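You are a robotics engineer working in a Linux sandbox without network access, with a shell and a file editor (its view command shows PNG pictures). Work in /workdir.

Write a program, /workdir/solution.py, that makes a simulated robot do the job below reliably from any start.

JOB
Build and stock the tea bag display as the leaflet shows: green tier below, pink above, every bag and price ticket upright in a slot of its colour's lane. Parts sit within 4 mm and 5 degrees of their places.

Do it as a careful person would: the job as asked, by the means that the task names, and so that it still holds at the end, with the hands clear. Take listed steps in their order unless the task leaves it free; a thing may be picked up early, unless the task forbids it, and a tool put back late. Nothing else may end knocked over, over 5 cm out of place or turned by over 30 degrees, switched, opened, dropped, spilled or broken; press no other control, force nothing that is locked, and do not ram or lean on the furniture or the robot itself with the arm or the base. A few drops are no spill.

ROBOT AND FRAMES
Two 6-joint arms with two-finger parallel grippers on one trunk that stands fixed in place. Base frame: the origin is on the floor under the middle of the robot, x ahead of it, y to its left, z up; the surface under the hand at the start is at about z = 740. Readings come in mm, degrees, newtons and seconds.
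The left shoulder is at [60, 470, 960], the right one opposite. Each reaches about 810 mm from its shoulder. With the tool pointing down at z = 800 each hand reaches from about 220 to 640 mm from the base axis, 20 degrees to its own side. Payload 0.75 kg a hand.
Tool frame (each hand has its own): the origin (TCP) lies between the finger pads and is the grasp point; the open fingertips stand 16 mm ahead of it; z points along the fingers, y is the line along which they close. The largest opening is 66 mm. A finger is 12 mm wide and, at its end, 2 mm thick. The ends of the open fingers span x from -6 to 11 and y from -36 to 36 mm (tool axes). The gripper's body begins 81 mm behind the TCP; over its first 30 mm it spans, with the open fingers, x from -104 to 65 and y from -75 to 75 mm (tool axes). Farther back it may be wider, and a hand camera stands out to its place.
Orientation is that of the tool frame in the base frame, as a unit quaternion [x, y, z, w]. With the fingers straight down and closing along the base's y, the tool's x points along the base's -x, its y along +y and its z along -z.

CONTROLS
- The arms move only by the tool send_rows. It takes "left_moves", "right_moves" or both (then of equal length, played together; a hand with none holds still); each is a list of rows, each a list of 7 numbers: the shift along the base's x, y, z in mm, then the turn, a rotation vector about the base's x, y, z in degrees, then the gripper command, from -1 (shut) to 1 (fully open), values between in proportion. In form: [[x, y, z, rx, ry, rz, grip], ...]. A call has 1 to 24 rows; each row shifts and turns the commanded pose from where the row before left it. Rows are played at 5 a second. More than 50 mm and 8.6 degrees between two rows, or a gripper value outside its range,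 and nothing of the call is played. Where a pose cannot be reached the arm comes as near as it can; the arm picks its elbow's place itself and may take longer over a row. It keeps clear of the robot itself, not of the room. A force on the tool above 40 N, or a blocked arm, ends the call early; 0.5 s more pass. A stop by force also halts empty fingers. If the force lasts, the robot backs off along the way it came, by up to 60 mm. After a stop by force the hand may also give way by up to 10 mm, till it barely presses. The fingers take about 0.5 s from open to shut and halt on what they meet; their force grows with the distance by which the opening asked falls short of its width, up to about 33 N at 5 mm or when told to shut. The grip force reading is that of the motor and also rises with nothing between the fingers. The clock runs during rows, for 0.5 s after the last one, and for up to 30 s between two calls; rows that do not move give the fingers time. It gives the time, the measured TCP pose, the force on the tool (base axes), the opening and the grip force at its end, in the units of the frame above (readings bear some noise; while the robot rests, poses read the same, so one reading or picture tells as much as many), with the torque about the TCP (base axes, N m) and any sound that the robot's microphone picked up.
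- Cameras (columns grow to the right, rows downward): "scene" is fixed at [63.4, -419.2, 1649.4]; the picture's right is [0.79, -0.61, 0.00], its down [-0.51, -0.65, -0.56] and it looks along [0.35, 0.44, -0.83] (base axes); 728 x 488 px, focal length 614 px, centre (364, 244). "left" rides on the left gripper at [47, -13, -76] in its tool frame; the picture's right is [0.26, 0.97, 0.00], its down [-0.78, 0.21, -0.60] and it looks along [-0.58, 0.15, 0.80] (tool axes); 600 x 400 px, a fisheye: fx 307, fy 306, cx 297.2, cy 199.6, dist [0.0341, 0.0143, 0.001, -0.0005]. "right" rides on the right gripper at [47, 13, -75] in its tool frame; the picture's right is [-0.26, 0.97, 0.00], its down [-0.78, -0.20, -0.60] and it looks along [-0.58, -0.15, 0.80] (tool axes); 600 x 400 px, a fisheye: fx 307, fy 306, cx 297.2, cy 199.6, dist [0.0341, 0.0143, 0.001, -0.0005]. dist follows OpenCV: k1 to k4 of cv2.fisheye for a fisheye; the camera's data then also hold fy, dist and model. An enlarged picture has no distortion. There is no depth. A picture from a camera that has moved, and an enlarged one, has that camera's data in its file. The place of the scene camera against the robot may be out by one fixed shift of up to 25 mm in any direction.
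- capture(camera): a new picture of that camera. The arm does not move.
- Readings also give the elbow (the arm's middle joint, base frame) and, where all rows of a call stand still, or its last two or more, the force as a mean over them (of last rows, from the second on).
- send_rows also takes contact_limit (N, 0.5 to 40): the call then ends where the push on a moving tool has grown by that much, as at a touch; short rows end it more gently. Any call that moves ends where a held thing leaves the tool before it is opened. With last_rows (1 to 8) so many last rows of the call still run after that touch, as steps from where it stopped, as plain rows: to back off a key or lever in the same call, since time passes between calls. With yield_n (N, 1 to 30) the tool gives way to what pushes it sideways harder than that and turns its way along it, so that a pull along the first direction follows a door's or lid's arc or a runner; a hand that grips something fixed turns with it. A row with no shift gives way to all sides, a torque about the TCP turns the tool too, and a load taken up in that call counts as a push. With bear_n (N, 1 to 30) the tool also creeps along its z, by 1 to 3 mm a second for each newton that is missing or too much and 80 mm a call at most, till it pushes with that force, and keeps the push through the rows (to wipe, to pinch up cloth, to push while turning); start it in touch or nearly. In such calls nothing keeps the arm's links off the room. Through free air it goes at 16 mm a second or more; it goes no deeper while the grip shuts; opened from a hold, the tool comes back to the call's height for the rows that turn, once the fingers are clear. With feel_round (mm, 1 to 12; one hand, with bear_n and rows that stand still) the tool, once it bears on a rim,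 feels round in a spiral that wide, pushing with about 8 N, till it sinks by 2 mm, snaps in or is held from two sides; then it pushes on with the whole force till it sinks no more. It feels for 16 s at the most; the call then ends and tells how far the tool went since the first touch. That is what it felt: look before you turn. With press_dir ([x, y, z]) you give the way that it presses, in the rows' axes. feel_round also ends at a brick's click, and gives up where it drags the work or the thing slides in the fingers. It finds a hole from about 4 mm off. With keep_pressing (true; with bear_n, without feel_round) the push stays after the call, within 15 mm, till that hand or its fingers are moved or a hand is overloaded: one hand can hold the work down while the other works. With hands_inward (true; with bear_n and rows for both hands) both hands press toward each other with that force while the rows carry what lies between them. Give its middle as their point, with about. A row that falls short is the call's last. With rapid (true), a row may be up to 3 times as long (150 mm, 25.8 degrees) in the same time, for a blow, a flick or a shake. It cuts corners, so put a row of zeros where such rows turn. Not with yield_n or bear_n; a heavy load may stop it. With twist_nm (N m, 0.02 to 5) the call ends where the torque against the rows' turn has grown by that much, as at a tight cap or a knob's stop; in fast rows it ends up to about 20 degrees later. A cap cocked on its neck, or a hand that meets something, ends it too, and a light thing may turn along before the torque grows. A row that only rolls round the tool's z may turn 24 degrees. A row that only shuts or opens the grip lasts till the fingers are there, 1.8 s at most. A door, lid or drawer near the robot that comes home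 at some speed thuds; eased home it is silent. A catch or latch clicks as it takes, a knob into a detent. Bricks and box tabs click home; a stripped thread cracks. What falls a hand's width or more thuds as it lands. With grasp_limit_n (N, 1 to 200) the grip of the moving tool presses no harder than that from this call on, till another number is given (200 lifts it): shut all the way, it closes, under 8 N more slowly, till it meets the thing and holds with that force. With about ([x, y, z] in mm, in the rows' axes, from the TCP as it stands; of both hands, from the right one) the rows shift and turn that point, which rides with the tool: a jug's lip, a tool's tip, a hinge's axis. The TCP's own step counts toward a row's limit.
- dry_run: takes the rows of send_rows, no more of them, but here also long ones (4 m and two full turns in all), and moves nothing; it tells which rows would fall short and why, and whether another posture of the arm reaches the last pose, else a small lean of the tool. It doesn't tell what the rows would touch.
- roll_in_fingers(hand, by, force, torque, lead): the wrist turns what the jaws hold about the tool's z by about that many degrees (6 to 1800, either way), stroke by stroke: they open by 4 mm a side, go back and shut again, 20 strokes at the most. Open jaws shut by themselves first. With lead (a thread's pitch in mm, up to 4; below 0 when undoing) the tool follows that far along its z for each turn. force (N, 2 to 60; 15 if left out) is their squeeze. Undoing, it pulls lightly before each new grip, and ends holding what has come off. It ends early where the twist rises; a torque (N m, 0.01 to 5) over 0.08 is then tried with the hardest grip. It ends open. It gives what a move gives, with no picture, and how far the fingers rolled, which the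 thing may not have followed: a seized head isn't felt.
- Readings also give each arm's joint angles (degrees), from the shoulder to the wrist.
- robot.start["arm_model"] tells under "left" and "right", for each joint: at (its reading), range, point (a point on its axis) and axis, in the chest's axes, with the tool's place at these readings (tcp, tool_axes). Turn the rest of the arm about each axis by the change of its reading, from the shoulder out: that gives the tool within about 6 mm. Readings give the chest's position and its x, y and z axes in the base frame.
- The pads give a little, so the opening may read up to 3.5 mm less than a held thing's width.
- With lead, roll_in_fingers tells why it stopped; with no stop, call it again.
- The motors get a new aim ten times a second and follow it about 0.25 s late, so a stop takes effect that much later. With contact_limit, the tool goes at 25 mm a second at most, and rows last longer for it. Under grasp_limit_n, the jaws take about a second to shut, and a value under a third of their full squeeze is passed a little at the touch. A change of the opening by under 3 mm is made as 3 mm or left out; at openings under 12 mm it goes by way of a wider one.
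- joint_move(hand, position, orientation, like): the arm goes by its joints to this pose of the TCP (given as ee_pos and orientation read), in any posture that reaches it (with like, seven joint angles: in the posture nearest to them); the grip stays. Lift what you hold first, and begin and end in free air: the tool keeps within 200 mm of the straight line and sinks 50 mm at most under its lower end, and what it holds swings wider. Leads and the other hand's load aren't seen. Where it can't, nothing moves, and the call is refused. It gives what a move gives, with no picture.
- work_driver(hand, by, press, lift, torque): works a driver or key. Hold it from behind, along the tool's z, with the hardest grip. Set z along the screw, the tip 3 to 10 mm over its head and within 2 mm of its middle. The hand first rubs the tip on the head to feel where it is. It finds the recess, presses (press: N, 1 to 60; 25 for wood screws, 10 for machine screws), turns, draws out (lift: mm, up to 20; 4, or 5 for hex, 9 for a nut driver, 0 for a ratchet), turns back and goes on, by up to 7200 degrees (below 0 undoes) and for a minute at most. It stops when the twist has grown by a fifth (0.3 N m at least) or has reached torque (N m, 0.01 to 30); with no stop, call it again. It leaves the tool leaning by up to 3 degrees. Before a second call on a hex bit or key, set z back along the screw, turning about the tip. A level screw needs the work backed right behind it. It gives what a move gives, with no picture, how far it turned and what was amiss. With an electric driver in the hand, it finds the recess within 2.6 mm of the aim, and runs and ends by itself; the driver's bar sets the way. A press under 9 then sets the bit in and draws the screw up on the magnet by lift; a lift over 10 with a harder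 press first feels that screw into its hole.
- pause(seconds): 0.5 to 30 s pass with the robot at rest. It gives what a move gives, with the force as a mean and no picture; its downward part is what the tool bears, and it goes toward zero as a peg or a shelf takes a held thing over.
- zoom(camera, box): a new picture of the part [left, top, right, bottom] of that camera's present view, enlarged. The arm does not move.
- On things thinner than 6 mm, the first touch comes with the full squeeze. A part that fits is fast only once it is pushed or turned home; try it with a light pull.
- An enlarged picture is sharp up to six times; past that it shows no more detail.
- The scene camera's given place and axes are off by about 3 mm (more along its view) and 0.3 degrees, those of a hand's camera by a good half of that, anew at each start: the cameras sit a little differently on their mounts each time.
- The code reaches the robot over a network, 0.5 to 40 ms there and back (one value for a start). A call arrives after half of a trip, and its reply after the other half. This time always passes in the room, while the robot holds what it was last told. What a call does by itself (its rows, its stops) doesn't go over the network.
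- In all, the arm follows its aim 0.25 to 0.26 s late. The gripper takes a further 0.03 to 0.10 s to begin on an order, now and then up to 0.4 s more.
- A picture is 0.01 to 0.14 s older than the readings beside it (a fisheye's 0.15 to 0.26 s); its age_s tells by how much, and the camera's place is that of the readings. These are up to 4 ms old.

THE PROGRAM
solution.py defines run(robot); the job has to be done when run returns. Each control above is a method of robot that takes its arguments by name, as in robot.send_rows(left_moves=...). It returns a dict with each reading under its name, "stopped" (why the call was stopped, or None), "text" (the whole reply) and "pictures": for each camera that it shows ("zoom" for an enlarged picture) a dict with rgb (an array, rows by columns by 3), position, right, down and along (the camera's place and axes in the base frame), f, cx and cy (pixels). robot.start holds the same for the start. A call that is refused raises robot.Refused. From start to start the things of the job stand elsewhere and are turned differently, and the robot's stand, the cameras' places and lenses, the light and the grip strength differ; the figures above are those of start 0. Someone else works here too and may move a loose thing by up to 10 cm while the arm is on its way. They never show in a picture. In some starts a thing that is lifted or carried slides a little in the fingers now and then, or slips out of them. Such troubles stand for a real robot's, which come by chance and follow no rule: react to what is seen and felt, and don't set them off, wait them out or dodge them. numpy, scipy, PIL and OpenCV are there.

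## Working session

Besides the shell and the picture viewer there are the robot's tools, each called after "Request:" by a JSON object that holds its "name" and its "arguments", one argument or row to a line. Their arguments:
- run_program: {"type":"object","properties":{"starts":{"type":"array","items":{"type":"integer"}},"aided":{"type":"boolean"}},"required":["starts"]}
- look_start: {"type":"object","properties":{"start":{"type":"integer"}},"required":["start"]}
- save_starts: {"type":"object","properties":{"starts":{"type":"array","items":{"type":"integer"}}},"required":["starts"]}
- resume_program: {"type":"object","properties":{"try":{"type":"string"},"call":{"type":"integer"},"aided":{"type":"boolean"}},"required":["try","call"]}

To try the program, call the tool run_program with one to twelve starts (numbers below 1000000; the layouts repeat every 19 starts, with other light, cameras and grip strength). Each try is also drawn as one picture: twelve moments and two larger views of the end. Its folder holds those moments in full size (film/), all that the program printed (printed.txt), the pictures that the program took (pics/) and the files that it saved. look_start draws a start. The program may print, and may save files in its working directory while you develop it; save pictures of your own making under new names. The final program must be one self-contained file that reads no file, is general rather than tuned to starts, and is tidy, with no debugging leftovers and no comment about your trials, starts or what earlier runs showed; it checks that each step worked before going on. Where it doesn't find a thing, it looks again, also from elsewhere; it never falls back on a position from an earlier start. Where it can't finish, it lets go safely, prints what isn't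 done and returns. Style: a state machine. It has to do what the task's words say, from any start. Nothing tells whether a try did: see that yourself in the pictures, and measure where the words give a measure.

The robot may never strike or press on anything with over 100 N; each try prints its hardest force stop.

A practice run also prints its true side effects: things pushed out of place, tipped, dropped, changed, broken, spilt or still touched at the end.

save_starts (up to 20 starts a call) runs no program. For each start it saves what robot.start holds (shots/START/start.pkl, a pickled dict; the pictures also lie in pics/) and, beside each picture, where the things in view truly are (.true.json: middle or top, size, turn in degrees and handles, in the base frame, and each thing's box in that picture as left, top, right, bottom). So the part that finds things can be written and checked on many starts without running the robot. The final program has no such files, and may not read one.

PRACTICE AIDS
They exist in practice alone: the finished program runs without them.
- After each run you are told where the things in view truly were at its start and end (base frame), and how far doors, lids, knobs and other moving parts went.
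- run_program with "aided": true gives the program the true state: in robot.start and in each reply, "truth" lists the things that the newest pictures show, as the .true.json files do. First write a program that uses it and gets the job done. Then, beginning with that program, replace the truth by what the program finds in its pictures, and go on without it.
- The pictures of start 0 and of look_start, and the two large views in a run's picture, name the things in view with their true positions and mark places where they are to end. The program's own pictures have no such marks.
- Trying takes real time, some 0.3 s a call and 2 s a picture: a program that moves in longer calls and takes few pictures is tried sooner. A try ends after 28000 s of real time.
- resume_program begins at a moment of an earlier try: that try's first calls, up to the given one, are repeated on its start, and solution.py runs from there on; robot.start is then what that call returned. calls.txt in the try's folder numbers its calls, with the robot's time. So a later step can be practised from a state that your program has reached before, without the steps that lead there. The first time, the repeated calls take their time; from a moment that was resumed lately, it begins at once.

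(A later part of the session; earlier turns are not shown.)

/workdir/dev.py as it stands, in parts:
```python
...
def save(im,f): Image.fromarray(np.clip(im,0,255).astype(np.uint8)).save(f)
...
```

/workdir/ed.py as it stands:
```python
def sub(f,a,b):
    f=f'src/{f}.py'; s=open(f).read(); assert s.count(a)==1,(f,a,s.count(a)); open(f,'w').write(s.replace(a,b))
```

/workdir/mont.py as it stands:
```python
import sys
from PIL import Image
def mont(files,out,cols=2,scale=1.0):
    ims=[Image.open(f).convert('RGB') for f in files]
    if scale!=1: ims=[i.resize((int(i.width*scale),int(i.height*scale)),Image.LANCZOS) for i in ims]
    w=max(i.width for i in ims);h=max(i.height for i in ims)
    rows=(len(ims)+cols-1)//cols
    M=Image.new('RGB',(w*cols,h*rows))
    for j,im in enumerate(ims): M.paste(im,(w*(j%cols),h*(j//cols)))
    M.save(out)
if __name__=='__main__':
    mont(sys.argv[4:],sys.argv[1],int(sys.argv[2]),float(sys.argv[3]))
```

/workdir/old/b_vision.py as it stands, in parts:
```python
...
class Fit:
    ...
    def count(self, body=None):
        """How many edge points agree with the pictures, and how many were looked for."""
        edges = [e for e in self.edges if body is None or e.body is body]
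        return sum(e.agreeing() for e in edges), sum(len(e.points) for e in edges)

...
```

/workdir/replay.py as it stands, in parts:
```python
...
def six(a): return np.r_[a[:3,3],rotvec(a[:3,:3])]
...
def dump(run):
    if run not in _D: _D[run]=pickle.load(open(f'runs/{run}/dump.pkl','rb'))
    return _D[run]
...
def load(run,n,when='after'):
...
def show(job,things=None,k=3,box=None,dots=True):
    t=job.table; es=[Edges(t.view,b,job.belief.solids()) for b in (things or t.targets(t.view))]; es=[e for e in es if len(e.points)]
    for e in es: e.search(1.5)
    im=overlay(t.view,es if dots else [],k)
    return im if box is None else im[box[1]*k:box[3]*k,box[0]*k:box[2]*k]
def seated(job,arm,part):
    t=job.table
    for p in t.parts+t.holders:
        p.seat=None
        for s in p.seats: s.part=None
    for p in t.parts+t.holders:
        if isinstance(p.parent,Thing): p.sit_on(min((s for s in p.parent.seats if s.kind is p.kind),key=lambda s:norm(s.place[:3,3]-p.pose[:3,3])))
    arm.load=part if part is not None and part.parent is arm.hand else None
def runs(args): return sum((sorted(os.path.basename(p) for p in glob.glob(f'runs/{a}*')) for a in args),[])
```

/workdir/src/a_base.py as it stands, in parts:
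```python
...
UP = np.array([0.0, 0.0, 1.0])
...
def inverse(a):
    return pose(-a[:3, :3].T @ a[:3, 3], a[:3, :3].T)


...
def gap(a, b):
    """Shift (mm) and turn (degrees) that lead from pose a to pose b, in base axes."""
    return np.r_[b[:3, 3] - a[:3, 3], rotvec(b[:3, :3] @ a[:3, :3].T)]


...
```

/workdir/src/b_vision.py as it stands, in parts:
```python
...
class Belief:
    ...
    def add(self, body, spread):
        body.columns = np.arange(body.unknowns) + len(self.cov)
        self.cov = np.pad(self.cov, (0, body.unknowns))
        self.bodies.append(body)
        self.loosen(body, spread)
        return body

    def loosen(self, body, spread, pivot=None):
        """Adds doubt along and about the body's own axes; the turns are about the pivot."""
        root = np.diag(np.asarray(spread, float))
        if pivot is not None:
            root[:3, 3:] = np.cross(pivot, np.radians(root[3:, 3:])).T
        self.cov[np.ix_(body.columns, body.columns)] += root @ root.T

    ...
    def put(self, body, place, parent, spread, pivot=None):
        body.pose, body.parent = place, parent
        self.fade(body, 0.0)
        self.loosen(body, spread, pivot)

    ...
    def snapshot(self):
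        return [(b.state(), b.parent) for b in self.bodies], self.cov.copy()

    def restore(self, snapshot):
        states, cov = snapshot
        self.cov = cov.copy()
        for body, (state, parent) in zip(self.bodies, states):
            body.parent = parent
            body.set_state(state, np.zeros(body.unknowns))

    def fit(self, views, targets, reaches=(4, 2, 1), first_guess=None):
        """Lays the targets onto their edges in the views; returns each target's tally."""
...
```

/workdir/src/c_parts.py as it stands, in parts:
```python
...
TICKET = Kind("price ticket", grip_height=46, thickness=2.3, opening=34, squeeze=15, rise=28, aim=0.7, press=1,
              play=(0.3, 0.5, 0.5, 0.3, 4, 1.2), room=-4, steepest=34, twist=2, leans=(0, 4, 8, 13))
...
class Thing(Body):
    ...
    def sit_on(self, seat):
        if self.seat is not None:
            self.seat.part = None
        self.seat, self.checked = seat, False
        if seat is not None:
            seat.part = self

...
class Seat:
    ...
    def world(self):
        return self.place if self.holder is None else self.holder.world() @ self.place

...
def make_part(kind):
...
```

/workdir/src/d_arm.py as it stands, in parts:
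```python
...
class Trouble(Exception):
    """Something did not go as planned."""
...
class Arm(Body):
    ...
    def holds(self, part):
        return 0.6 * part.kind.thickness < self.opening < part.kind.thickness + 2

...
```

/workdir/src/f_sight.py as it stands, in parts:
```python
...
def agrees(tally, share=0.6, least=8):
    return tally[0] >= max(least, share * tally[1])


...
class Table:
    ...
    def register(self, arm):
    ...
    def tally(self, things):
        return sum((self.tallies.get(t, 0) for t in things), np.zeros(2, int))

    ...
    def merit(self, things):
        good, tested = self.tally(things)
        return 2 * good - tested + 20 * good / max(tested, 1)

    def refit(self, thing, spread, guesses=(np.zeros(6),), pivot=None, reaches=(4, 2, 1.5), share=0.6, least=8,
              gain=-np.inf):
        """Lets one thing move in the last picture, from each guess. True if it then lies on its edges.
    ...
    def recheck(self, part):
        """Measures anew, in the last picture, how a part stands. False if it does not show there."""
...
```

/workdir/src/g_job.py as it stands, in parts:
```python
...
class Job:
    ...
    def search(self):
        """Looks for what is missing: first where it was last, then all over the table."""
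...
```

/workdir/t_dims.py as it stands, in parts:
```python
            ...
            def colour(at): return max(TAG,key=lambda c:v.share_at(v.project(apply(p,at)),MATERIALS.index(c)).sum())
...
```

```bash
cd /workdir && awk '/TASK left yellow price/{c++} c==1' runs/021_start62/log.txt | sed 's/  */ /g' | grep -v "^ move" | cut -c1-190 | head -50; python3 mont.py m.png 3 .8 runs/021_start62/L{118,119,120,121,123,127,128,129,130}.jpg
```

```text
TASK left yellow price ticket from [492.9 456.5 746. ] to [316.7 37.8 907.6] Grip(tilt=22, camera_above=True, offset=0) cost 5.4 t=1127.9
 look 118 c579 0.0s hand [ 0.6 0.2 -0.2 0.1 0. -0.1] all [83 99] part [19 32] seat [-0.1 -0.2 0. 0. -0. 0. ] BAD yellow price ticket[19 32]
 grasp c579
 opening 2.2 13.6
 lift c582
 look 119 c584 0.1s hand [ 0.1 0.1 -0.2 0.1 0.1 -0. ] all [89 95] part [24 28] inhand [ 0.1 0.3 -0.7 0. -0.1 0. ] sd [0.3 0.5 0.5] 
 carry c584
 align c587
 look 120 c588 0.3s hand [ 0.1 0.2 -0.3 0. 0. 0. ] all [145 162] part [21 30] inhand [ 0.1 0.3 -0.7 -0. -0.1 -0. ] sd [0.2 0.5 0.5] 
 insert c591
 unjam c594
 align c595
 look 121 c596 0.4s hand [-0.1 -0.2 -0.3 0.1 0. 0. ] all [135 167] part [ 8 30] inhand [ 0.1 0.3 -0.7 -0. -0.1 -0. ] sd [0.2 1.6 1.1] BAD yellow price ticket[ 8 30]
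 insert c597
 unjam c599
 align c600
 look 122 c601 0.5s hand [-0.1 0. -0.1 0.2 0.1 -0. ] all [133 164] part [ 7 31] inhand [ 0.1 0.3 -0.7 -0. -0.1 -0. ] sd [0.2 2.3 1.5] BAD yellow price ticket[ 7 31]
 insert c603
 unjam c605
 align c606
 look 123 c607 0.4s hand [-0.1 0. 0. 0.1 0.1 -0. ] all [135 167] part [ 7 30] inhand [ 0.1 0.3 -0.7 -0. -0.1 -0. ] sd [0.2 2.8 1.8] BAD yellow price ticket[ 7 30]
 insert c608
 unjam c610
 align c611
 look 124 c612 0.4s hand [-0. -0. -0.4 0.1 0.1 -0. ] all [144 203] part [ 8 31] inhand [ 0.1 0.3 -0.7 -0. -0.1 -0. ] sd [0.2 3.2 2.1] BAD red price ticket[ 0 20] yellow price ticket[ 8 31]
 insert c614
 unjam c616
 align c617
 look 125 c618 0.4s hand [-0. 0. -0. 0.1 0.1 0.1] all [130 184] part [ 7 30] inhand [ 0.1 0.3 -0.7 -0. -0.1 -0. ] sd [0.2 3.5 2.3] BAD red price ticket[ 0 17] yellow price ticket[ 7 30]
 insert c624
 unjam c626
!Trouble('the yellow price ticket does not go in')
 recover c627
 carry c629
 align c632
 look 126 c633 0.1s hand [ 0.2 0.1 -0.3 0.2 0. -0. ] all [ 84 103] part [17 30] inhand [ 0.2 -1.3 -4.5 -3. -0.2 -0.1] sd [0.4 1.6 2. ] BAD yellow price ticket[17 30]
 look 127 c637 0.1s hand [-0. -0.1 0. 0.2 0.1 -0. ] all [66 87] part [11 31] inhand [ 0.2 -1.3 -4.5 -3. -0.2 -0.1] sd [0.4 1.6 2. ] BAD yellow price ticket[11 31]
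 insert c637
 release c639
 verify c641
 look 128 c642 0.0s hand [ 0.2 0.1 -0.1 0.2 0.1 -0.1] all [ 96 105] part [27 32] seat [-1.3 -0. -0. 0. -1.6 0.3] 
 judge yellow price ticket [-0.4 -1.3 -0. 0. -1.1 0.6] [28 32] err 1.6 1.2 
 inspect c642
```

View /workdir/m.png

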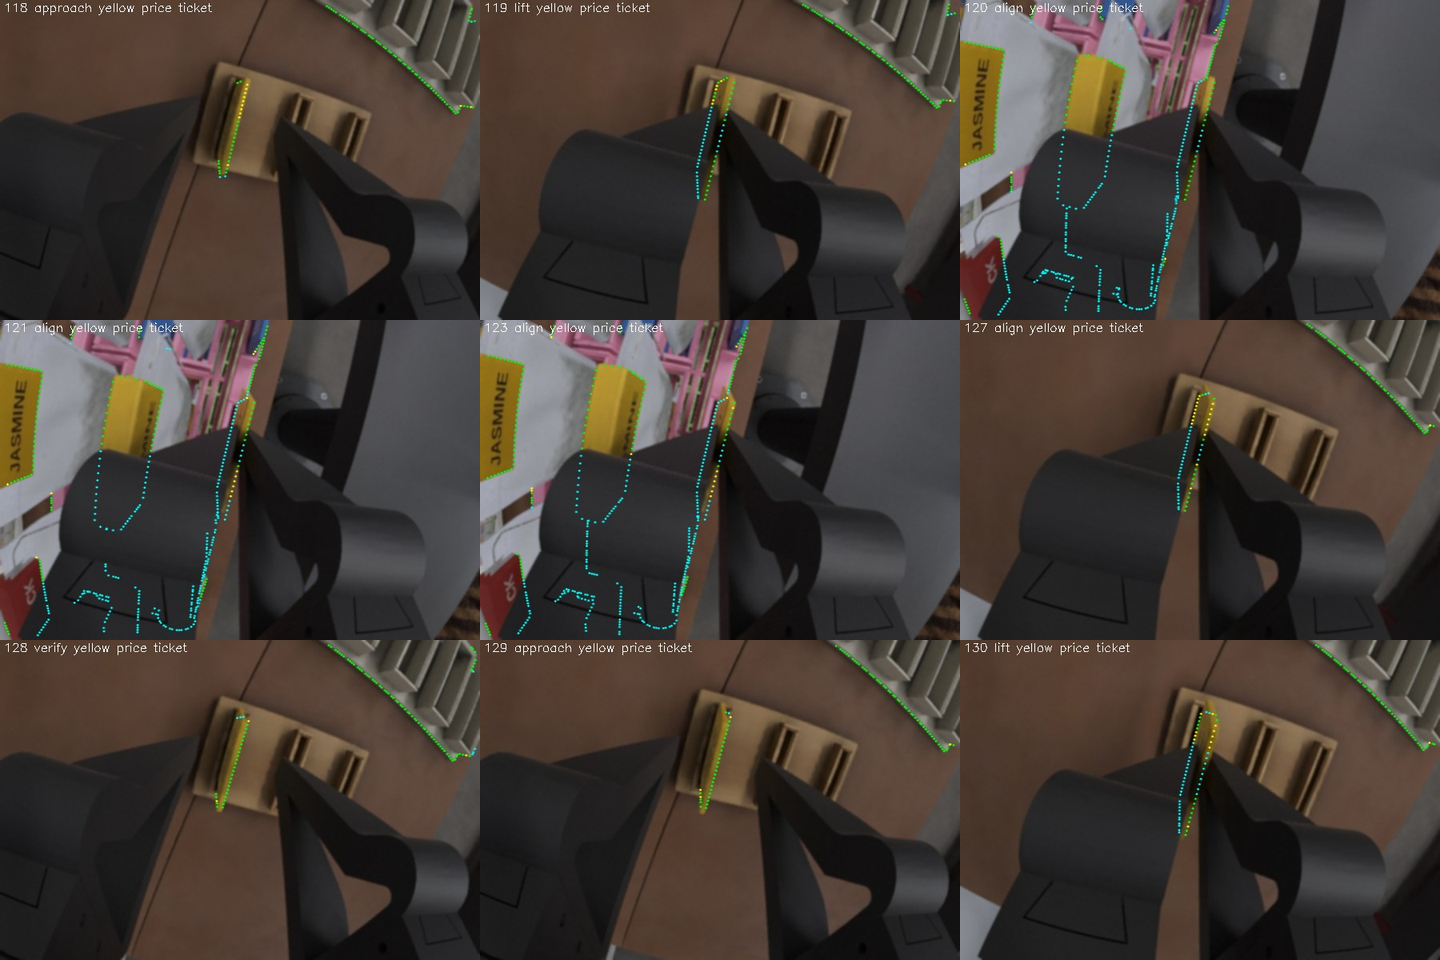

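```bash
cd /workdir; cat > t_jam.py <<'E'
import re,glob,collections
C=collections.Counter(); out=[]
for f in sorted(glob.glob('runs/01[89]_*/log.txt')+glob.glob('runs/02*/log.txt')):
    for blk in open(f).read().split('TASK ')[1:]:
        h=blk.split('\n')[0]; kind='ticket' if 'ticket' in h else 'bag' if 'bag' in h else 'post' if 'post' in h else 'tier'
        if '  insert' not in blk: continue
        n=blk.count('  unjam'); C[kind,min(n,6)]+=1
        if n and kind=='ticket': out.append(f"{f.split('/')[1]} {h.split()[0][0]} {h.split()[1]} t{re.search(r'tilt=(\d+)',h)[1]} x{n}")
print(sorted(C.items())); print('; '.join(out))
E
python3 t_jam.py
```

```text
[(('bag', 0), 485), (('bag', 1), 4), (('bag', 3), 1), (('post', 0), 189), (('post', 1), 1), (('ticket', 0), 109), (('ticket', 1), 2), (('ticket', 6), 14), (('tier', 0), 108), (('tier', 1), 1), (('tier', 4), 3), (('tier', 6), 4)]
020_start34 l blue t45 x6; 020_start34 l blue t45 x6; 020_start34 l blue t45 x6; 020_start34 l blue t45 x6; 020_start34 l blue t45 x6; 020_start34 l blue t45 x6; 020_start34 l blue t45 x6; 020_start34 l blue t45 x6; 020_start34 l blue t45 x6; 020_start34 l blue t45 x6; 020_start34 l blue t45 x6; 020_start34 l blue t45 x6; 020_start47 l red t22 x1; 021_start53 l yellow t28 x1; 021_start62 l yellow t22 x6; 021_start71 l red t15 x6
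```

```bash
cd /workdir && cat > t_sl2.py <<'E'
from replay import *
ims=[]
for run,ns in (('021_start62',(119,120,121,123,126)),('021_start71',(105,106,107,109,112))):
  for n in ns:
    job,arm,part=load(run,n,'before'); seated(job,arm,part); t=job.table; arm.load=None; t.register(arm); B=job.belief; s0=B.snapshot(); out=[]
    for d in (0,3,6,9,12):
        B.restore(s0); t.tallies={part:np.zeros(2,int)}
        B.loosen(part,t.SLIDE,UP*46); st=np.zeros(len(B.cov)); st[part.columns]=(0,0,-d,0,0,0)
        r=B.fit([t.view],[part],(4,2,1.5),st)[part]; g=gap(s0[0][B.bodies.index(part)][0],part.pose); o=six(inverse(s0[0][B.bodies.index(part)][0])@part.pose)
        out.append(f'{r[0]}/{r[1]} y{o[1]:.1f} z{o[2]:.1f} r{o[3]:.1f}')
        if d==9 and n in(120,121,106,107): ims.append(show(job,[part],3,(220,50,380,290)))
    print(run[-2:],n,' | '.join(out))
    if n in(120,121,106,107): B.restore(s0); ims.append(show(job,[part],3,(220,50,380,290)))
Image.fromarray(np.vstack([np.hstack(ims[:4]),np.hstack(ims[4:])])).resize((1440,1080)).save('/tmp/m.png')
E
./py t_sl2.py
```

```text
62 119 24/29 y-0.4 z0.0 r-0.2 | 23/29 y-0.5 z0.0 r-0.2 | 23/29 y-0.5 z0.0 r-0.2 | 24/29 y-0.4 z0.0 r-0.2 | 25/29 y-0.4 z0.0 r-0.2
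62 120 21/30 y-0.0 z0.0 r0.0 | 21/30 y-0.1 z0.1 r-0.0 | 21/30 y-0.1 z0.1 r-0.0 | 21/30 y-0.0 z0.0 r0.0 | 20/30 y-0.1 z0.1 r-0.0
62 121 9/32 y-0.1 z0.0 r-0.2 | 8/30 y0.1 z0.7 r-0.1 | 8/32 y-0.1 z-0.0 r-0.2 | 7/31 y-0.0 z0.0 r-0.1 | 9/32 y-0.1 z0.0 r-0.2
62 123 9/30 y0.9 z0.4 r-0.1 | 8/31 y-0.1 z0.7 r-0.3 | 8/29 y0.2 z0.8 r-0.3 | 9/30 y0.6 z0.6 r-0.2 | 9/31 y-0.1 z0.8 r-0.2
62 126 17/30 y-4.0 z-3.8 r-3.0 | 18/31 y-4.7 z-3.6 r-3.5 | 14/31 y-3.0 z-3.9 r-2.7 | 11/29 y-1.1 z-4.6 r-1.2 | 13/31 y-3.0 z-4.2 r-2.5
71 105 14/21 y0.0 z0.3 r0.0 | 13/20 y0.1 z0.2 r0.0 | 9/16 y-0.0 z-3.0 r0.0 | 13/20 y0.1 z0.2 r0.0 | 11/18 y0.0 z-1.7 r0.0
71 106 14/26 y0.1 z-2.2 r0.0 | 14/26 y0.1 z-2.2 r0.0 | 15/29 y0.1 z-2.1 r-0.0 | 14/28 y0.1 z-2.1 r-0.0 | 14/27 y0.1 z-2.2 r-0.0
71 107 12/28 y0.3 z0.1 r-0.0 | 10/28 y-0.1 z-0.9 r-0.1 | 11/28 y0.0 z0.0 r-0.1 | 14/26 y0.4 z-0.5 r-0.0 | 8/25 y0.1 z-0.9 r0.0
71 109 12/31 y-0.1 z0.4 r0.0 | 11/27 y0.4 z0.1 r0.2 | 11/29 y-0.1 z-0.4 r-0.1 | 11/26 y0.5 z0.5 r0.4 | 9/28 y-0.1 z-0.8 r-0.2
71 112 13/25 y0.2 z-0.1 r0.2 | 12/27 y-0.0 z-0.4 r0.0 | 13/27 y0.7 z-0.1 r0.9 | 12/27 y-0.1 z-1.0 r-0.2 | 12/26 y-0.0 z-0.2 r-0.1
```

View /tmp/m.png

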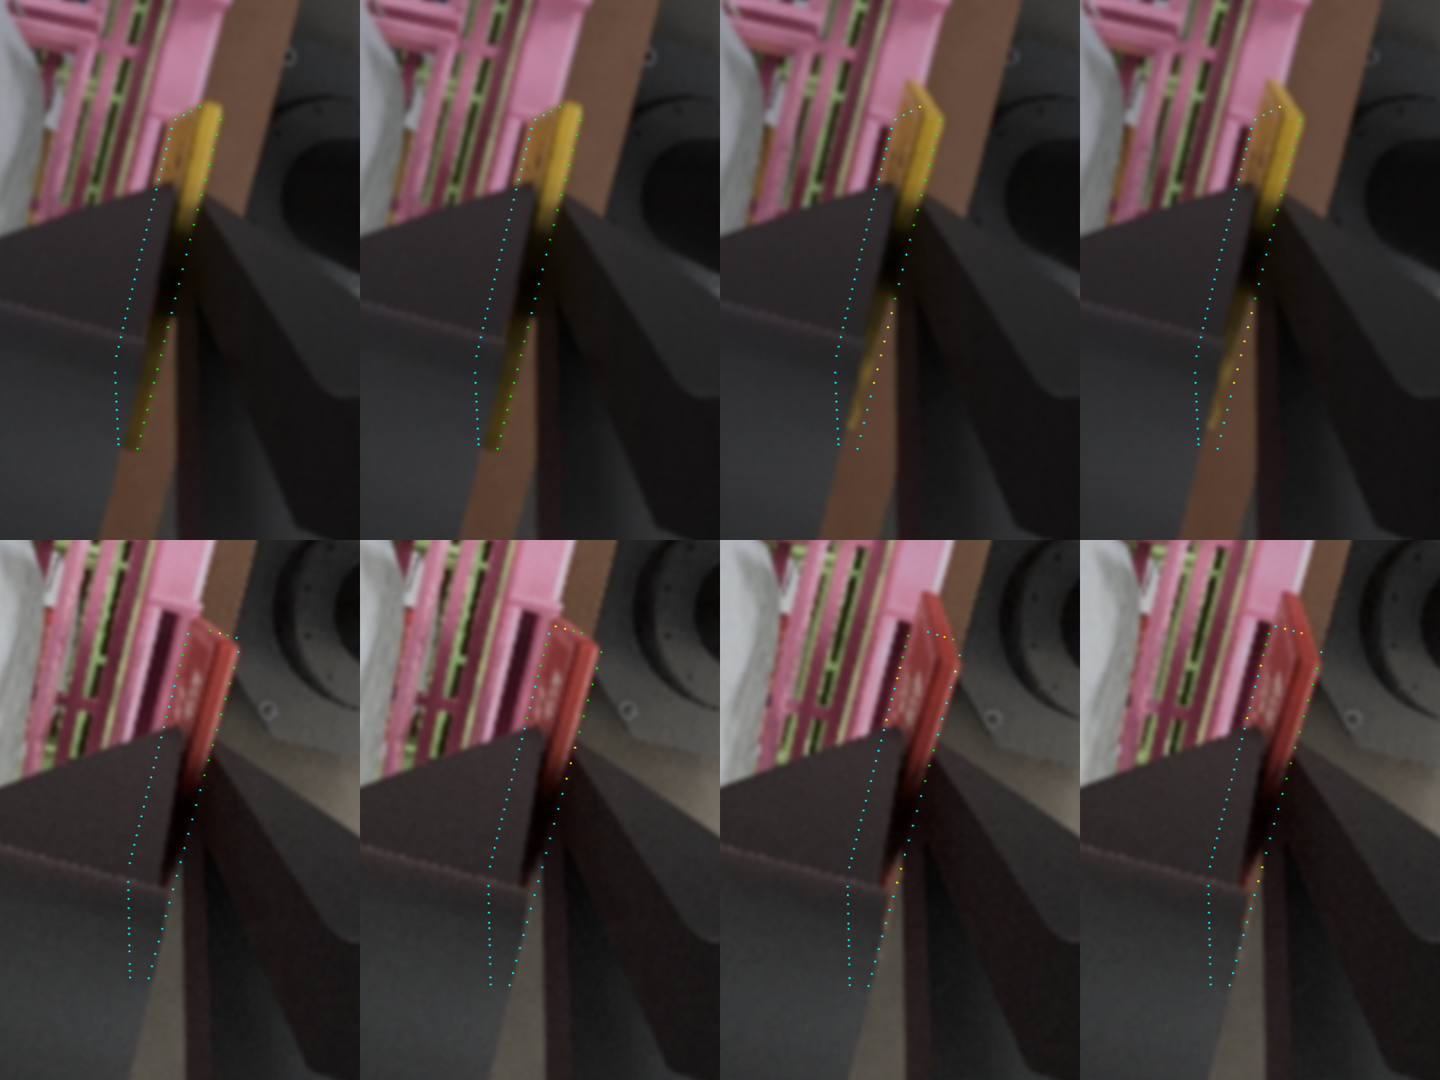

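```bash
cd /workdir && cat > t_rot.py <<'E'
from replay import *
for run in runs(sys.argv[1:]):
  out=[]
  for n,L in enumerate(dump(run)['looks']):
    if L['state'] not in('lift','align') or 'ticket' not in L['names'][L['part']]: continue
    job,arm,part=load(run,n,'before'); seated(job,arm,part); t=job.table; arm.load=None; t.register(arm); p0=part.pose; t0=t.tally([part]); m0=t.merit([part])
    G=[np.r_[0,np.radians(r)*46,-d,r,0,0] for d in(0,6) for r in(0,7,-7,14,-14)]
    t.refit(part,(0.2,0.7,4,6,.3,.3),G,UP*46,share=.4); o=six(inverse(p0)@part.pose); t1=t.tally([part])
    out.append(f'{n}{L["state"][0]}{part.colour[0]} {t0[0]}>{t1[0]}/{t1[1]} y{o[1]:.1f} z{o[2]:.0f} r{o[3]:.0f}')
  print(run[-2:],' | '.join(out[:14]),flush=True)
E
timeout 570 ./py t_rot.py 021
```

```text
53 100lb 20>19/19 y-0.2 z-1 r-0 | 101ab 21>24/28 y-0.1 z-0 r-0 | 102ab 17>16/21 y2.8 z-1 r3 | 105lb 5>5/12 y0.0 z0 r0 | 106ab 6>11/22 y0.7 z1 r1 | 109ly 19>23/25 y0.3 z-1 r0 | 110ay 4>4/13 y0.0 z0 r0 | 111ay 12>13/23 y-1.4 z-1 r-2 | 114lr 18>20/22 y0.2 z-1 r0 | 115ar 20>19/28 y0.1 z-0 r-0
55 107ly 16>19/19 y-0.0 z0 r0 | 108ay 10>10/58 y0.0 z0 r0 | 111lr 14>13/13 y0.2 z0 r0 | 112ar 10>9/20 y-0.3 z-0 r-0 | 115lb 10>14/14 y0.1 z-0 r-0 | 116ab 5>5/22 y0.0 z0 r0
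57 100lb 22>23/23 y0.3 z0 r0 | 101ab 17>19/24 y-0.3 z0 r-1 | 104lr 18>17/21 y0.3 z-0 r0 | 105ar 22>22/34 y-0.4 z0 r-1 | 108ly 20>26/26 y-0.5 z-0 r-1 | 109ay 21>22/36 y-1.2 z-0 r-2
58 90lb 14>18/19 y-0.2 z-0 r-0 | 91ab 11>10/14 y-0.1 z-1 r-0 | 94lr 18>19/30 y-0.1 z-1 r-0 | 95ar 9>9/40 y0.0 z0 r0 | 98ly 24>24/28 y0.1 z-0 r0 | 99ay 4>4/20 y0.0 z0 r0
60 95lb 24>24/25 y0.1 z-0 r0 | 96ab 9>9/9 y-0.5 z-0 r-1 | 99lr 21>24/30 y2.6 z-0 r3 | 100ar 13>14/23 y3.1 z1 r4 | 103ly 27>27/31 y-0.0 z0 r-0 | 104ay 4>4/18 y0.0 z0 r0
61 95ly 14>13/15 y-2.1 z-1 r-2 | 96ay 10>13/20 y0.3 z-0 r0 | 99lb 5>10/11 y2.5 z-1 r3 | 100ab 9>10/13 y1.4 z-1 r2
62 111lr 20>22/23 y0.3 z-0 r1 | 112ar 23>24/30 y-0.1 z0 r-0 | 115lb 23>24/25 y0.3 z-0 r0 | 116ab 23>23/26 y-0.2 z0 r-0 | 119ly 24>23/28 y-1.2 z-0 r-1 | 120ay 21>21/29 y-0.3 z0 r-0 | 121ay 8>8/30 y0.0 z0 r0 | 122ay 7>7/31 y0.0 z0 r0 | 123ay 7>7/30 y0.0 z0 r0 | 124ay 8>8/31 y0.0 z0 r0 | 125ay 7>7/30 y0.0 z0 r0 | 126ay 10>27/33 y-8.9 z-2 r-10 | 127ay 11>24/35 y-5.3 z2 r-8 | 130ly 15>20/33 y-5.2 z3 r-7
64 99lb 8>9/9 y3.3 z1 r4 | 100ab 5>5/24 y0.0 z0 r0 | 103ly 13>14/17 y0.6 z0 r1 | 104ay 8>8/29 y0.0 z0 r0 | 107lr 14>15/20 y2.8 z1 r4 | 108ar 13>15/22 y0.5 z1 r1
66 101ly 18>23/28 y-0.2 z-0 r-0 | 102ay 14>14/39 y0.0 z0 r0 | 105lb 12>15/21 y0.5 z-1 r1 | 106ab 17>17/21 y-0.0 z-1 r-0 | 109lr 15>19/26 y-0.0 z-1 r-0 | 110ar 9>21/29 y-0.7 z-4 r-1
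67 94lb 27>26/27 y0.5 z-0 r0 | 95ab 22>22/22 y-0.1 z0 r-0 | 98ly 29>34/36 y-0.7 z-0 r-1 | 99ay 20>22/32 y0.3 z0 r1 | 102lr 24>25/31 y-0.5 z-0 r-1 | 103ar 26>28/34 y0.9 z0 r1
69 94lb 19>20/20 y-0.2 z-1 r-0 | 95ab 22>23/24 y-0.2 z-1 r-0 | 98ly 12>21/23 y-2.1 z-1 r-2 | 99ay 15>17/27 y-2.7 z-1 r-3 | 102lr 10>16/23 y0.3 z-1 r0 | 103ar 16>19/31 y-0.0 z-1 r-0
71 105lr 14>15/22 y4.1 z1 r5 | 106ar 14>16/27 y0.2 z-2 r0 | 107ar 10>18/34 y-6.1 z-1 r-8 | 108ar 11>16/34 y-6.1 z-1 r-8 | 109ar 13>17/34 y-6.2 z-1 r-8 | 110ar 6>14/33 y-6.8 z-1 r-10 | 111ar 8>21/37 y-7.5 z-1 r-11 | 112ar 14>17/30 y-4.9 z-2 r-7 | 113ar 11>18/30 y-4.9 z-0 r-6 | 116lr 6>15/29 y-8.1 z2 r-10 | 117ar 10>19/36 y-6.7 z5 r-8 | 120lb 5>9/14 y0.4 z-0 r1 | 121ab 5>8/16 y2.3 z-2 r3 | 124ly 17>17/20 y0.3 z1 r0
```

```bash
cd /workdir && python3 - <<'E'
from ed import sub
sub('c_parts','opening=34, squeeze=15,','opening=34, squeeze=30,')
sub('f_sight','''    def recheck(self, part):
''','''    def recheck(self, part, just_set=True):
''')
sub('f_sight','''        if not agrees(self.tally([part]), 0.7):
            self.try_riding''','''        if just_set and not agrees(self.tally([part]), 0.7):
            self.try_riding''')
sub('f_sight','''        if abs(off[3]) < 0.6 * askew and off[2] < 0.8 * depth:
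''','''        if off[2] > depth + 1.5 or (abs(off[3]) < 0.6 * askew and off[2] < 0.8 * depth):
''')
sub('f_sight','''            part.sit_on(seat)
            self.belief.put(part, seat.place, seat.holder, self.IN_SEAT)
''','''            self.assume_seated(part, seat)
''')
sub('f_sight','''    def targets(self, view):''','''    def assume_seated(self, part, seat):
        part.sit_on(seat)
        self.belief.put(part, seat.place, seat.holder, self.IN_SEAT)

    def targets(self, view):''')
sub('f_sight','''            part = self.belief.add(make_part(seat.kind), self.IN_SEAT)
            part.pose, part.parent = seat.place, seat.holder
            part.sit_on(seat)
            self.parts.append(part)
''','''            self.parts.append(self.belief.add(make_part(seat.kind), self.IN_SEAT))
            self.assume_seated(self.parts[-1], seat)
''')
sub('g_job','''        if not self.table.recheck(part):
            holder = part.parent''','''        if not self.table.recheck(part, just_set=False):
            holder = part.parent''')
sub('g_job','''        if not arm.holds(part):
            raise Trouble(f"the fingers missed''','''        if not arm.holds(part):
            if part.parent is not None:
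                self.table.assume_seated(part, part.seat)
            raise Trouble(f"the fingers missed''')
E
cat > t_appr.py <<'E'
from replay import *
for run in runs(sys.argv[1:]):
  out=[]
  for n,L in enumerate(dump(run)['looks']):
    if L['state']!='approach' or 'ticket' not in L['names'][L['part']]: continue
    job,arm,part=load(run,n,'before'); seated(job,arm,part); t=job.table; t.register(arm); ok=t.recheck(part,False); o=six(inverse(part.seat.world())@part.world()); t1=t.tally([part])
    out.append(f'{n}{part.colour[0]} {t1[0]}/{t1[1]}{"" if ok else "X"} x{o[0]:.1f} y{o[1]:.1f} z{o[2]:.0f} l{o[4]:.0f}')
  print(run[-2:],' | '.join(out[:5]),flush=True)
E
timeout 570 ./py t_appr.py 021
```

```text
53 99b 31/31 x-0.1 y-0.0 z-0 l1 | 104b 30/34 x0.1 y-0.1 z0 l-0 | 108y 32/35 x-1.9 y0.8 z-0 l-8 | 113r 28/32 x0.8 y1.0 z0 l6
55 106y 33/34 x0.4 y-0.1 z-0 l-1 | 110r 32/33 x-0.1 y-0.4 z-0 l-0 | 114b 33/33 x0.3 y-0.1 z-0 l-0
57 99b 31/31 x0.7 y0.3 z-0 l-0 | 103r 32/34 x0.2 y-0.1 z0 l-1 | 107y 33/34 x-0.5 y0.9 z-0 l-0
58 89b 31/31 x0.3 y0.2 z-0 l0 | 93r 38/38 x-0.9 y0.5 z-0 l-6 | 97y 36/38 x-0.1 y0.9 z0 l-8
60 94b 30/30 x-0.7 y0.3 z-0 l1 | 98r 31/33 x-0.2 y-0.1 z-0 l0 | 102y 31/31 x-0.0 y0.4 z-0 l0
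61 94y 32/33 x-0.9 y-0.9 z-0 l0 | 98b 13/28 x-1.8 y-1.2 z-0 l-3 | 102r 21/35 x-0.7 y-1.7 z-0 l-5 | 103r 47/61 x-1.3 y-2.0 z14 l-8 | 104r 49/62 x-1.3 y-1.8 z14 l-8
62 110r 33/33 x0.2 y0.8 z-0 l-0 | 114b 32/32 x2.0 y1.1 z-0 l0 | 118y 31/33 x-0.1 y-1.2 z-0 l-0 | 129y 29/32 x-1.5 y-1.0 z-0 l0
64 98b 32/32 x0.4 y0.1 z-0 l-0 | 102y 28/31 x-0.8 y-0.5 z-0 l1 | 106r 28/38 x-2.6 y0.1 z-0 l-6
66 100y 34/35 x-1.0 y-1.3 z-0 l0 | 104b 30/30 x0.3 y1.0 z-0 l0 | 108r 31/31 x-0.5 y-0.3 z-0 l-0
67 93b 31/31 x-1.3 y0.1 z-0 l2 | 97y 30/31 x-0.3 y-0.5 z-0 l0 | 101r 36/39 x-1.6 y0.1 z0 l-11
69 93b 31/31 x0.6 y0.4 z-0 l-0 | 97y 24/31 x0.2 y0.3 z-0 l0 | 101r 34/34 x-0.0 y-0.1 z0 l11
71 104r 28/32 x-2.2 y1.0 z-0 l3 | 115r 27/31 x-1.8 y-0.5 z-0 l1 | 119b 1/14X x0.2 y0.1 z-0 l-0 | 123y 26/33 x-0.3 y-0.0 z0 l3
```

```bash
cd /workdir && cat > t_appr2.py <<'E'
from replay import *
ims=[]
for run,n in (('021_start71',119),('021_start61',98),('021_start61',102),('021_start67',101)):
    job,arm,part=load(run,n,'before'); seated(job,arm,part); t=job.table; t.register(arm); B=job.belief; s0=B.snapshot(); out=[]
    ims.append(show(job,[part],3,(250,60,390,260)))
    for lean in (0,-5,-10,-15,-20,5,10,15):
        B.restore(s0); B.loosen(part,(2.5,2,.5,.3,5,3)); st=np.zeros(len(B.cov)); st[part.columns]=(0,0,0,0,lean,0)
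        r=B.fit([t.view],[part],(4,2,1.5),st)[part]; o=six(inverse(part.seat.world())@part.world())
        out.append(f'{lean}: {r[0]}/{r[1]} x{o[0]:.1f} y{o[1]:.1f} l{o[4]:.0f}')
    print(run[-2:],n,' | '.join(out))
Image.fromarray(np.hstack(ims)).save('/tmp/m.png')
E
./py t_appr2.py
```

```text
71 119 0: 5/26 x-0.1 y0.1 l-1 | -5: 14/31 x-2.3 y-1.1 l-4 | -10: 9/27 x-1.9 y-0.5 l-4 | -15: 36/37 x-4.2 y1.3 l-11 | -20: 36/37 x-4.2 y1.3 l-11 | 5: 5/26 x-0.1 y0.1 l-1 | 10: 5/26 x-0.1 y0.1 l-1 | 15: 5/26 x-0.1 y0.1 l-1
61 98 0: 8/23 x-0.9 y0.1 l-4 | -5: 10/28 x-1.7 y-1.4 l-3 | -10: 7/26 x-1.1 y0.1 l-8 | -15: 36/38 x-3.4 y0.8 l-10 | -20: 35/38 x-3.4 y0.8 l-10 | 5: 1/16 x0.2 y0.1 l-0 | 10: 1/16 x0.2 y0.1 l-0 | 15: 1/16 x0.2 y0.1 l-0
61 102 0: 13/33 x-0.8 y-1.3 l1 | -5: 18/35 x-1.0 y-1.7 l-5 | -10: 15/34 x-2.7 y-1.1 l-3 | -15: 30/39 x-4.1 y-0.2 l-7 | -20: 33/38 x-3.8 y-0.2 l-10 | 5: 12/33 x-0.0 y-0.1 l-0 | 10: 11/32 x-0.5 y-0.2 l-0 | 15: 11/32 x-0.5 y-0.2 l-0
67 101 0: 14/32 x-0.6 y0.8 l2 | -5: 17/34 x0.3 y-0.5 l-4 | -10: 36/39 x-1.5 y0.1 l-11 | -15: 36/39 x-1.5 y0.1 l-11 | -20: 36/39 x-1.5 y0.1 l-11 | 5: 15/32 x-0.5 y0.9 l2 | 10: 14/32 x-0.2 y0.9 l1 | 15: 14/32 x-0.2 y0.9 l1
```

View /tmp/m.png

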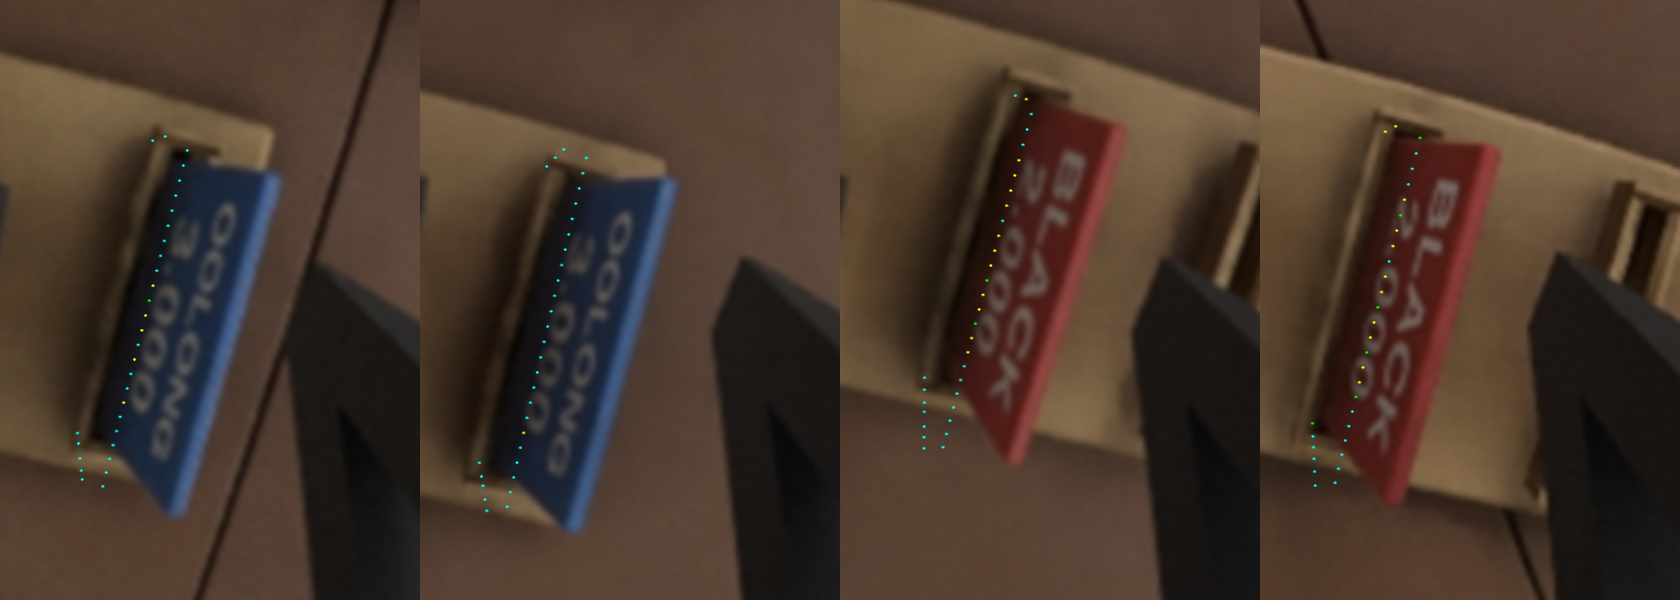

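```bash
cd /workdir && python3 - <<'E'
from ed import sub
sub('f_sight','''        leans = (0, 5, -5, 10, -10) if part.kind is TICKET else (0,)
''','''        farthest = 0 if part.kind is not TICKET else 20 if part.parent in self.stores else 10
        leans = sorted(range(-farthest, farthest + 1, 5), key=abs)
''')
E
timeout 570 ./py t_appr.py 021 020 | cut -c1-150
```

```text
53 99b 31/31 x-0.1 y-0.0 z-0 l1 | 104b 30/34 x0.1 y-0.1 z0 l-0 | 108y 32/35 x-1.9 y0.8 z-0 l-8 | 113r 28/32 x0.8 y1.0 z0 l6
55 106y 33/34 x0.4 y-0.1 z-0 l-1 | 110r 32/33 x-0.1 y-0.4 z-0 l-0 | 114b 33/33 x0.1 y0.1 z-0 l0
57 99b 31/31 x0.7 y0.3 z-0 l-0 | 103r 32/34 x0.2 y-0.1 z0 l-1 | 107y 33/34 x-0.5 y0.9 z-0 l-0
58 89b 31/31 x0.3 y0.2 z-0 l0 | 93r 38/38 x-0.9 y0.5 z-0 l-6 | 97y 36/38 x-0.1 y0.9 z0 l-8
60 94b 30/30 x-0.7 y0.3 z-0 l1 | 98r 31/33 x-0.2 y-0.1 z-0 l0 | 102y 31/31 x-0.0 y0.4 z-0 l0
61 94y 32/33 x-0.9 y-0.9 z-0 l0 | 98b 36/38 x-3.3 y0.7 z-0 l-10 | 102r 34/40 x-3.9 y-0.2 z-0 l-10 | 103r 47/61 x-1.3 y-2.0 z14 l-8 | 104r 49/62 x-1.3 
62 110r 33/33 x0.2 y0.8 z-0 l-0 | 114b 32/32 x2.0 y1.1 z-0 l0 | 118y 31/33 x-0.1 y-1.2 z-0 l-0 | 129y 29/32 x-1.5 y-1.0 z-0 l0
64 98b 32/32 x0.4 y0.1 z-0 l-0 | 102y 31/33 x0.1 y-0.1 z-0 l-0 | 106r 30/37 x-2.3 y0.1 z-0 l-7
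66 100y 35/35 x-1.4 y-1.2 z-0 l1 | 104b 30/30 x0.3 y1.0 z-0 l0 | 108r 31/31 x-0.5 y-0.3 z-0 l-0
67 93b 31/31 x-1.3 y0.1 z-0 l2 | 97y 31/32 x-0.2 y-0.5 z-0 l-0 | 101r 36/39 x-1.6 y0.1 z0 l-11
69 93b 31/31 x0.6 y0.4 z-0 l-0 | 97y 28/31 x0.3 y0.6 z-0 l-0 | 101r 34/34 x-0.0 y-0.1 z0 l11
71 104r 29/32 x-0.6 y0.7 z-0 l1 | 115r 27/31 x-1.8 y-0.5 z-0 l1 | 119b 36/37 x-4.2 y1.3 z-0 l-11 | 123y 26/33 x-0.3 y-0.0 z0 l3
34 100b 30/30 x-0.3 y0.3 z-0 l1 | 111b 30/30 x0.7 y0.9 z-0 l-0 | 122b 32/32 x0.6 y1.3 z-0 l-1 | 133b 30/30 x1.1 y1.4 z-0 l-1 | 144b 32/32 x0.3 y1.0 z-
38 99y 33/34 x-1.9 y0.2 z-0 l2 | 103b 31/31 x-0.1 y0.0 z-0 l-0 | 107r 32/39 x-2.8 y0.9 z-0 l-10
39 90b 31/31 x0.5 y0.4 z-0 l0 | 94r 32/33 x-2.2 y1.2 z-0 l3 | 98y 35/35 x1.5 y2.3 z0 l12
40 94b 31/31 x-0.3 y0.3 z-0 l1 | 99r 33/37 x-2.3 y0.3 z-0 l-5 | 103y 29/32 x-1.0 y0.3 z-0 l0
43 100y 33/33 x0.5 y1.9 z-0 l-1 | 104r 25/34 x-1.9 y-0.9 z-0 l-1 | 108b 29/34 x-1.0 y1.2 z0 l-4
44 89b 32/32 x0.7 y-0.1 z-0 l-1 | 93r 35/35 x-0.8 y0.3 z-0 l1 | 98y 33/33 x0.3 y-0.0 z-0 l-1
45 97r 31/32 x0.1 y0.2 z-0 l0 | 101b 31/31 x-1.7 y-0.3 z-0 l-2 | 105y 33/36 x-1.8 y0.9 z-0 l-2
47 100y 33/33 x-0.3 y-1.2 z-0 l-1 | 104b 27/31 x-0.5 y0.7 z-0 l-3 | 108r 31/33 x-1.8 y0.3 z-0 l-1 | 115b 32/36 x-0.1 y0.1 z0 l9
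48 95b 30/31 x-0.2 y0.3 z-0 l1 | 99r 30/32 x-1.8 y-0.2 z-0 l3 | 103y 33/33 x-0.1 y-0.0 z-0 l-0
49 90y 33/33 x0.3 y0.3 z-0 l-0 | 94b 37/38 x-0.8 y0.3 z0 l-9 | 98r 29/34 x-2.0 y-0.5 z-0 l-0
54 93b 30/30 x-0.1 y-0.0 z-0 l0 | 97y 31/31 x-2.2 y-0.0 z-0 l2 | 101r 36/39 x-5.1 y-1.0 z-0 l-6
56 89r 33/34 x-0.0 y1.1 z-0 l0 | 93y 29/32 x-0.5 y-0.6 z-0 l-2 | 97b 31/31 x0.2 y1.8 z-0 l-0 | 103r 21/31 x0.0 y0.2 z-0 l-2 | 104r 14/16 x0.1 y0.2 z0 
```

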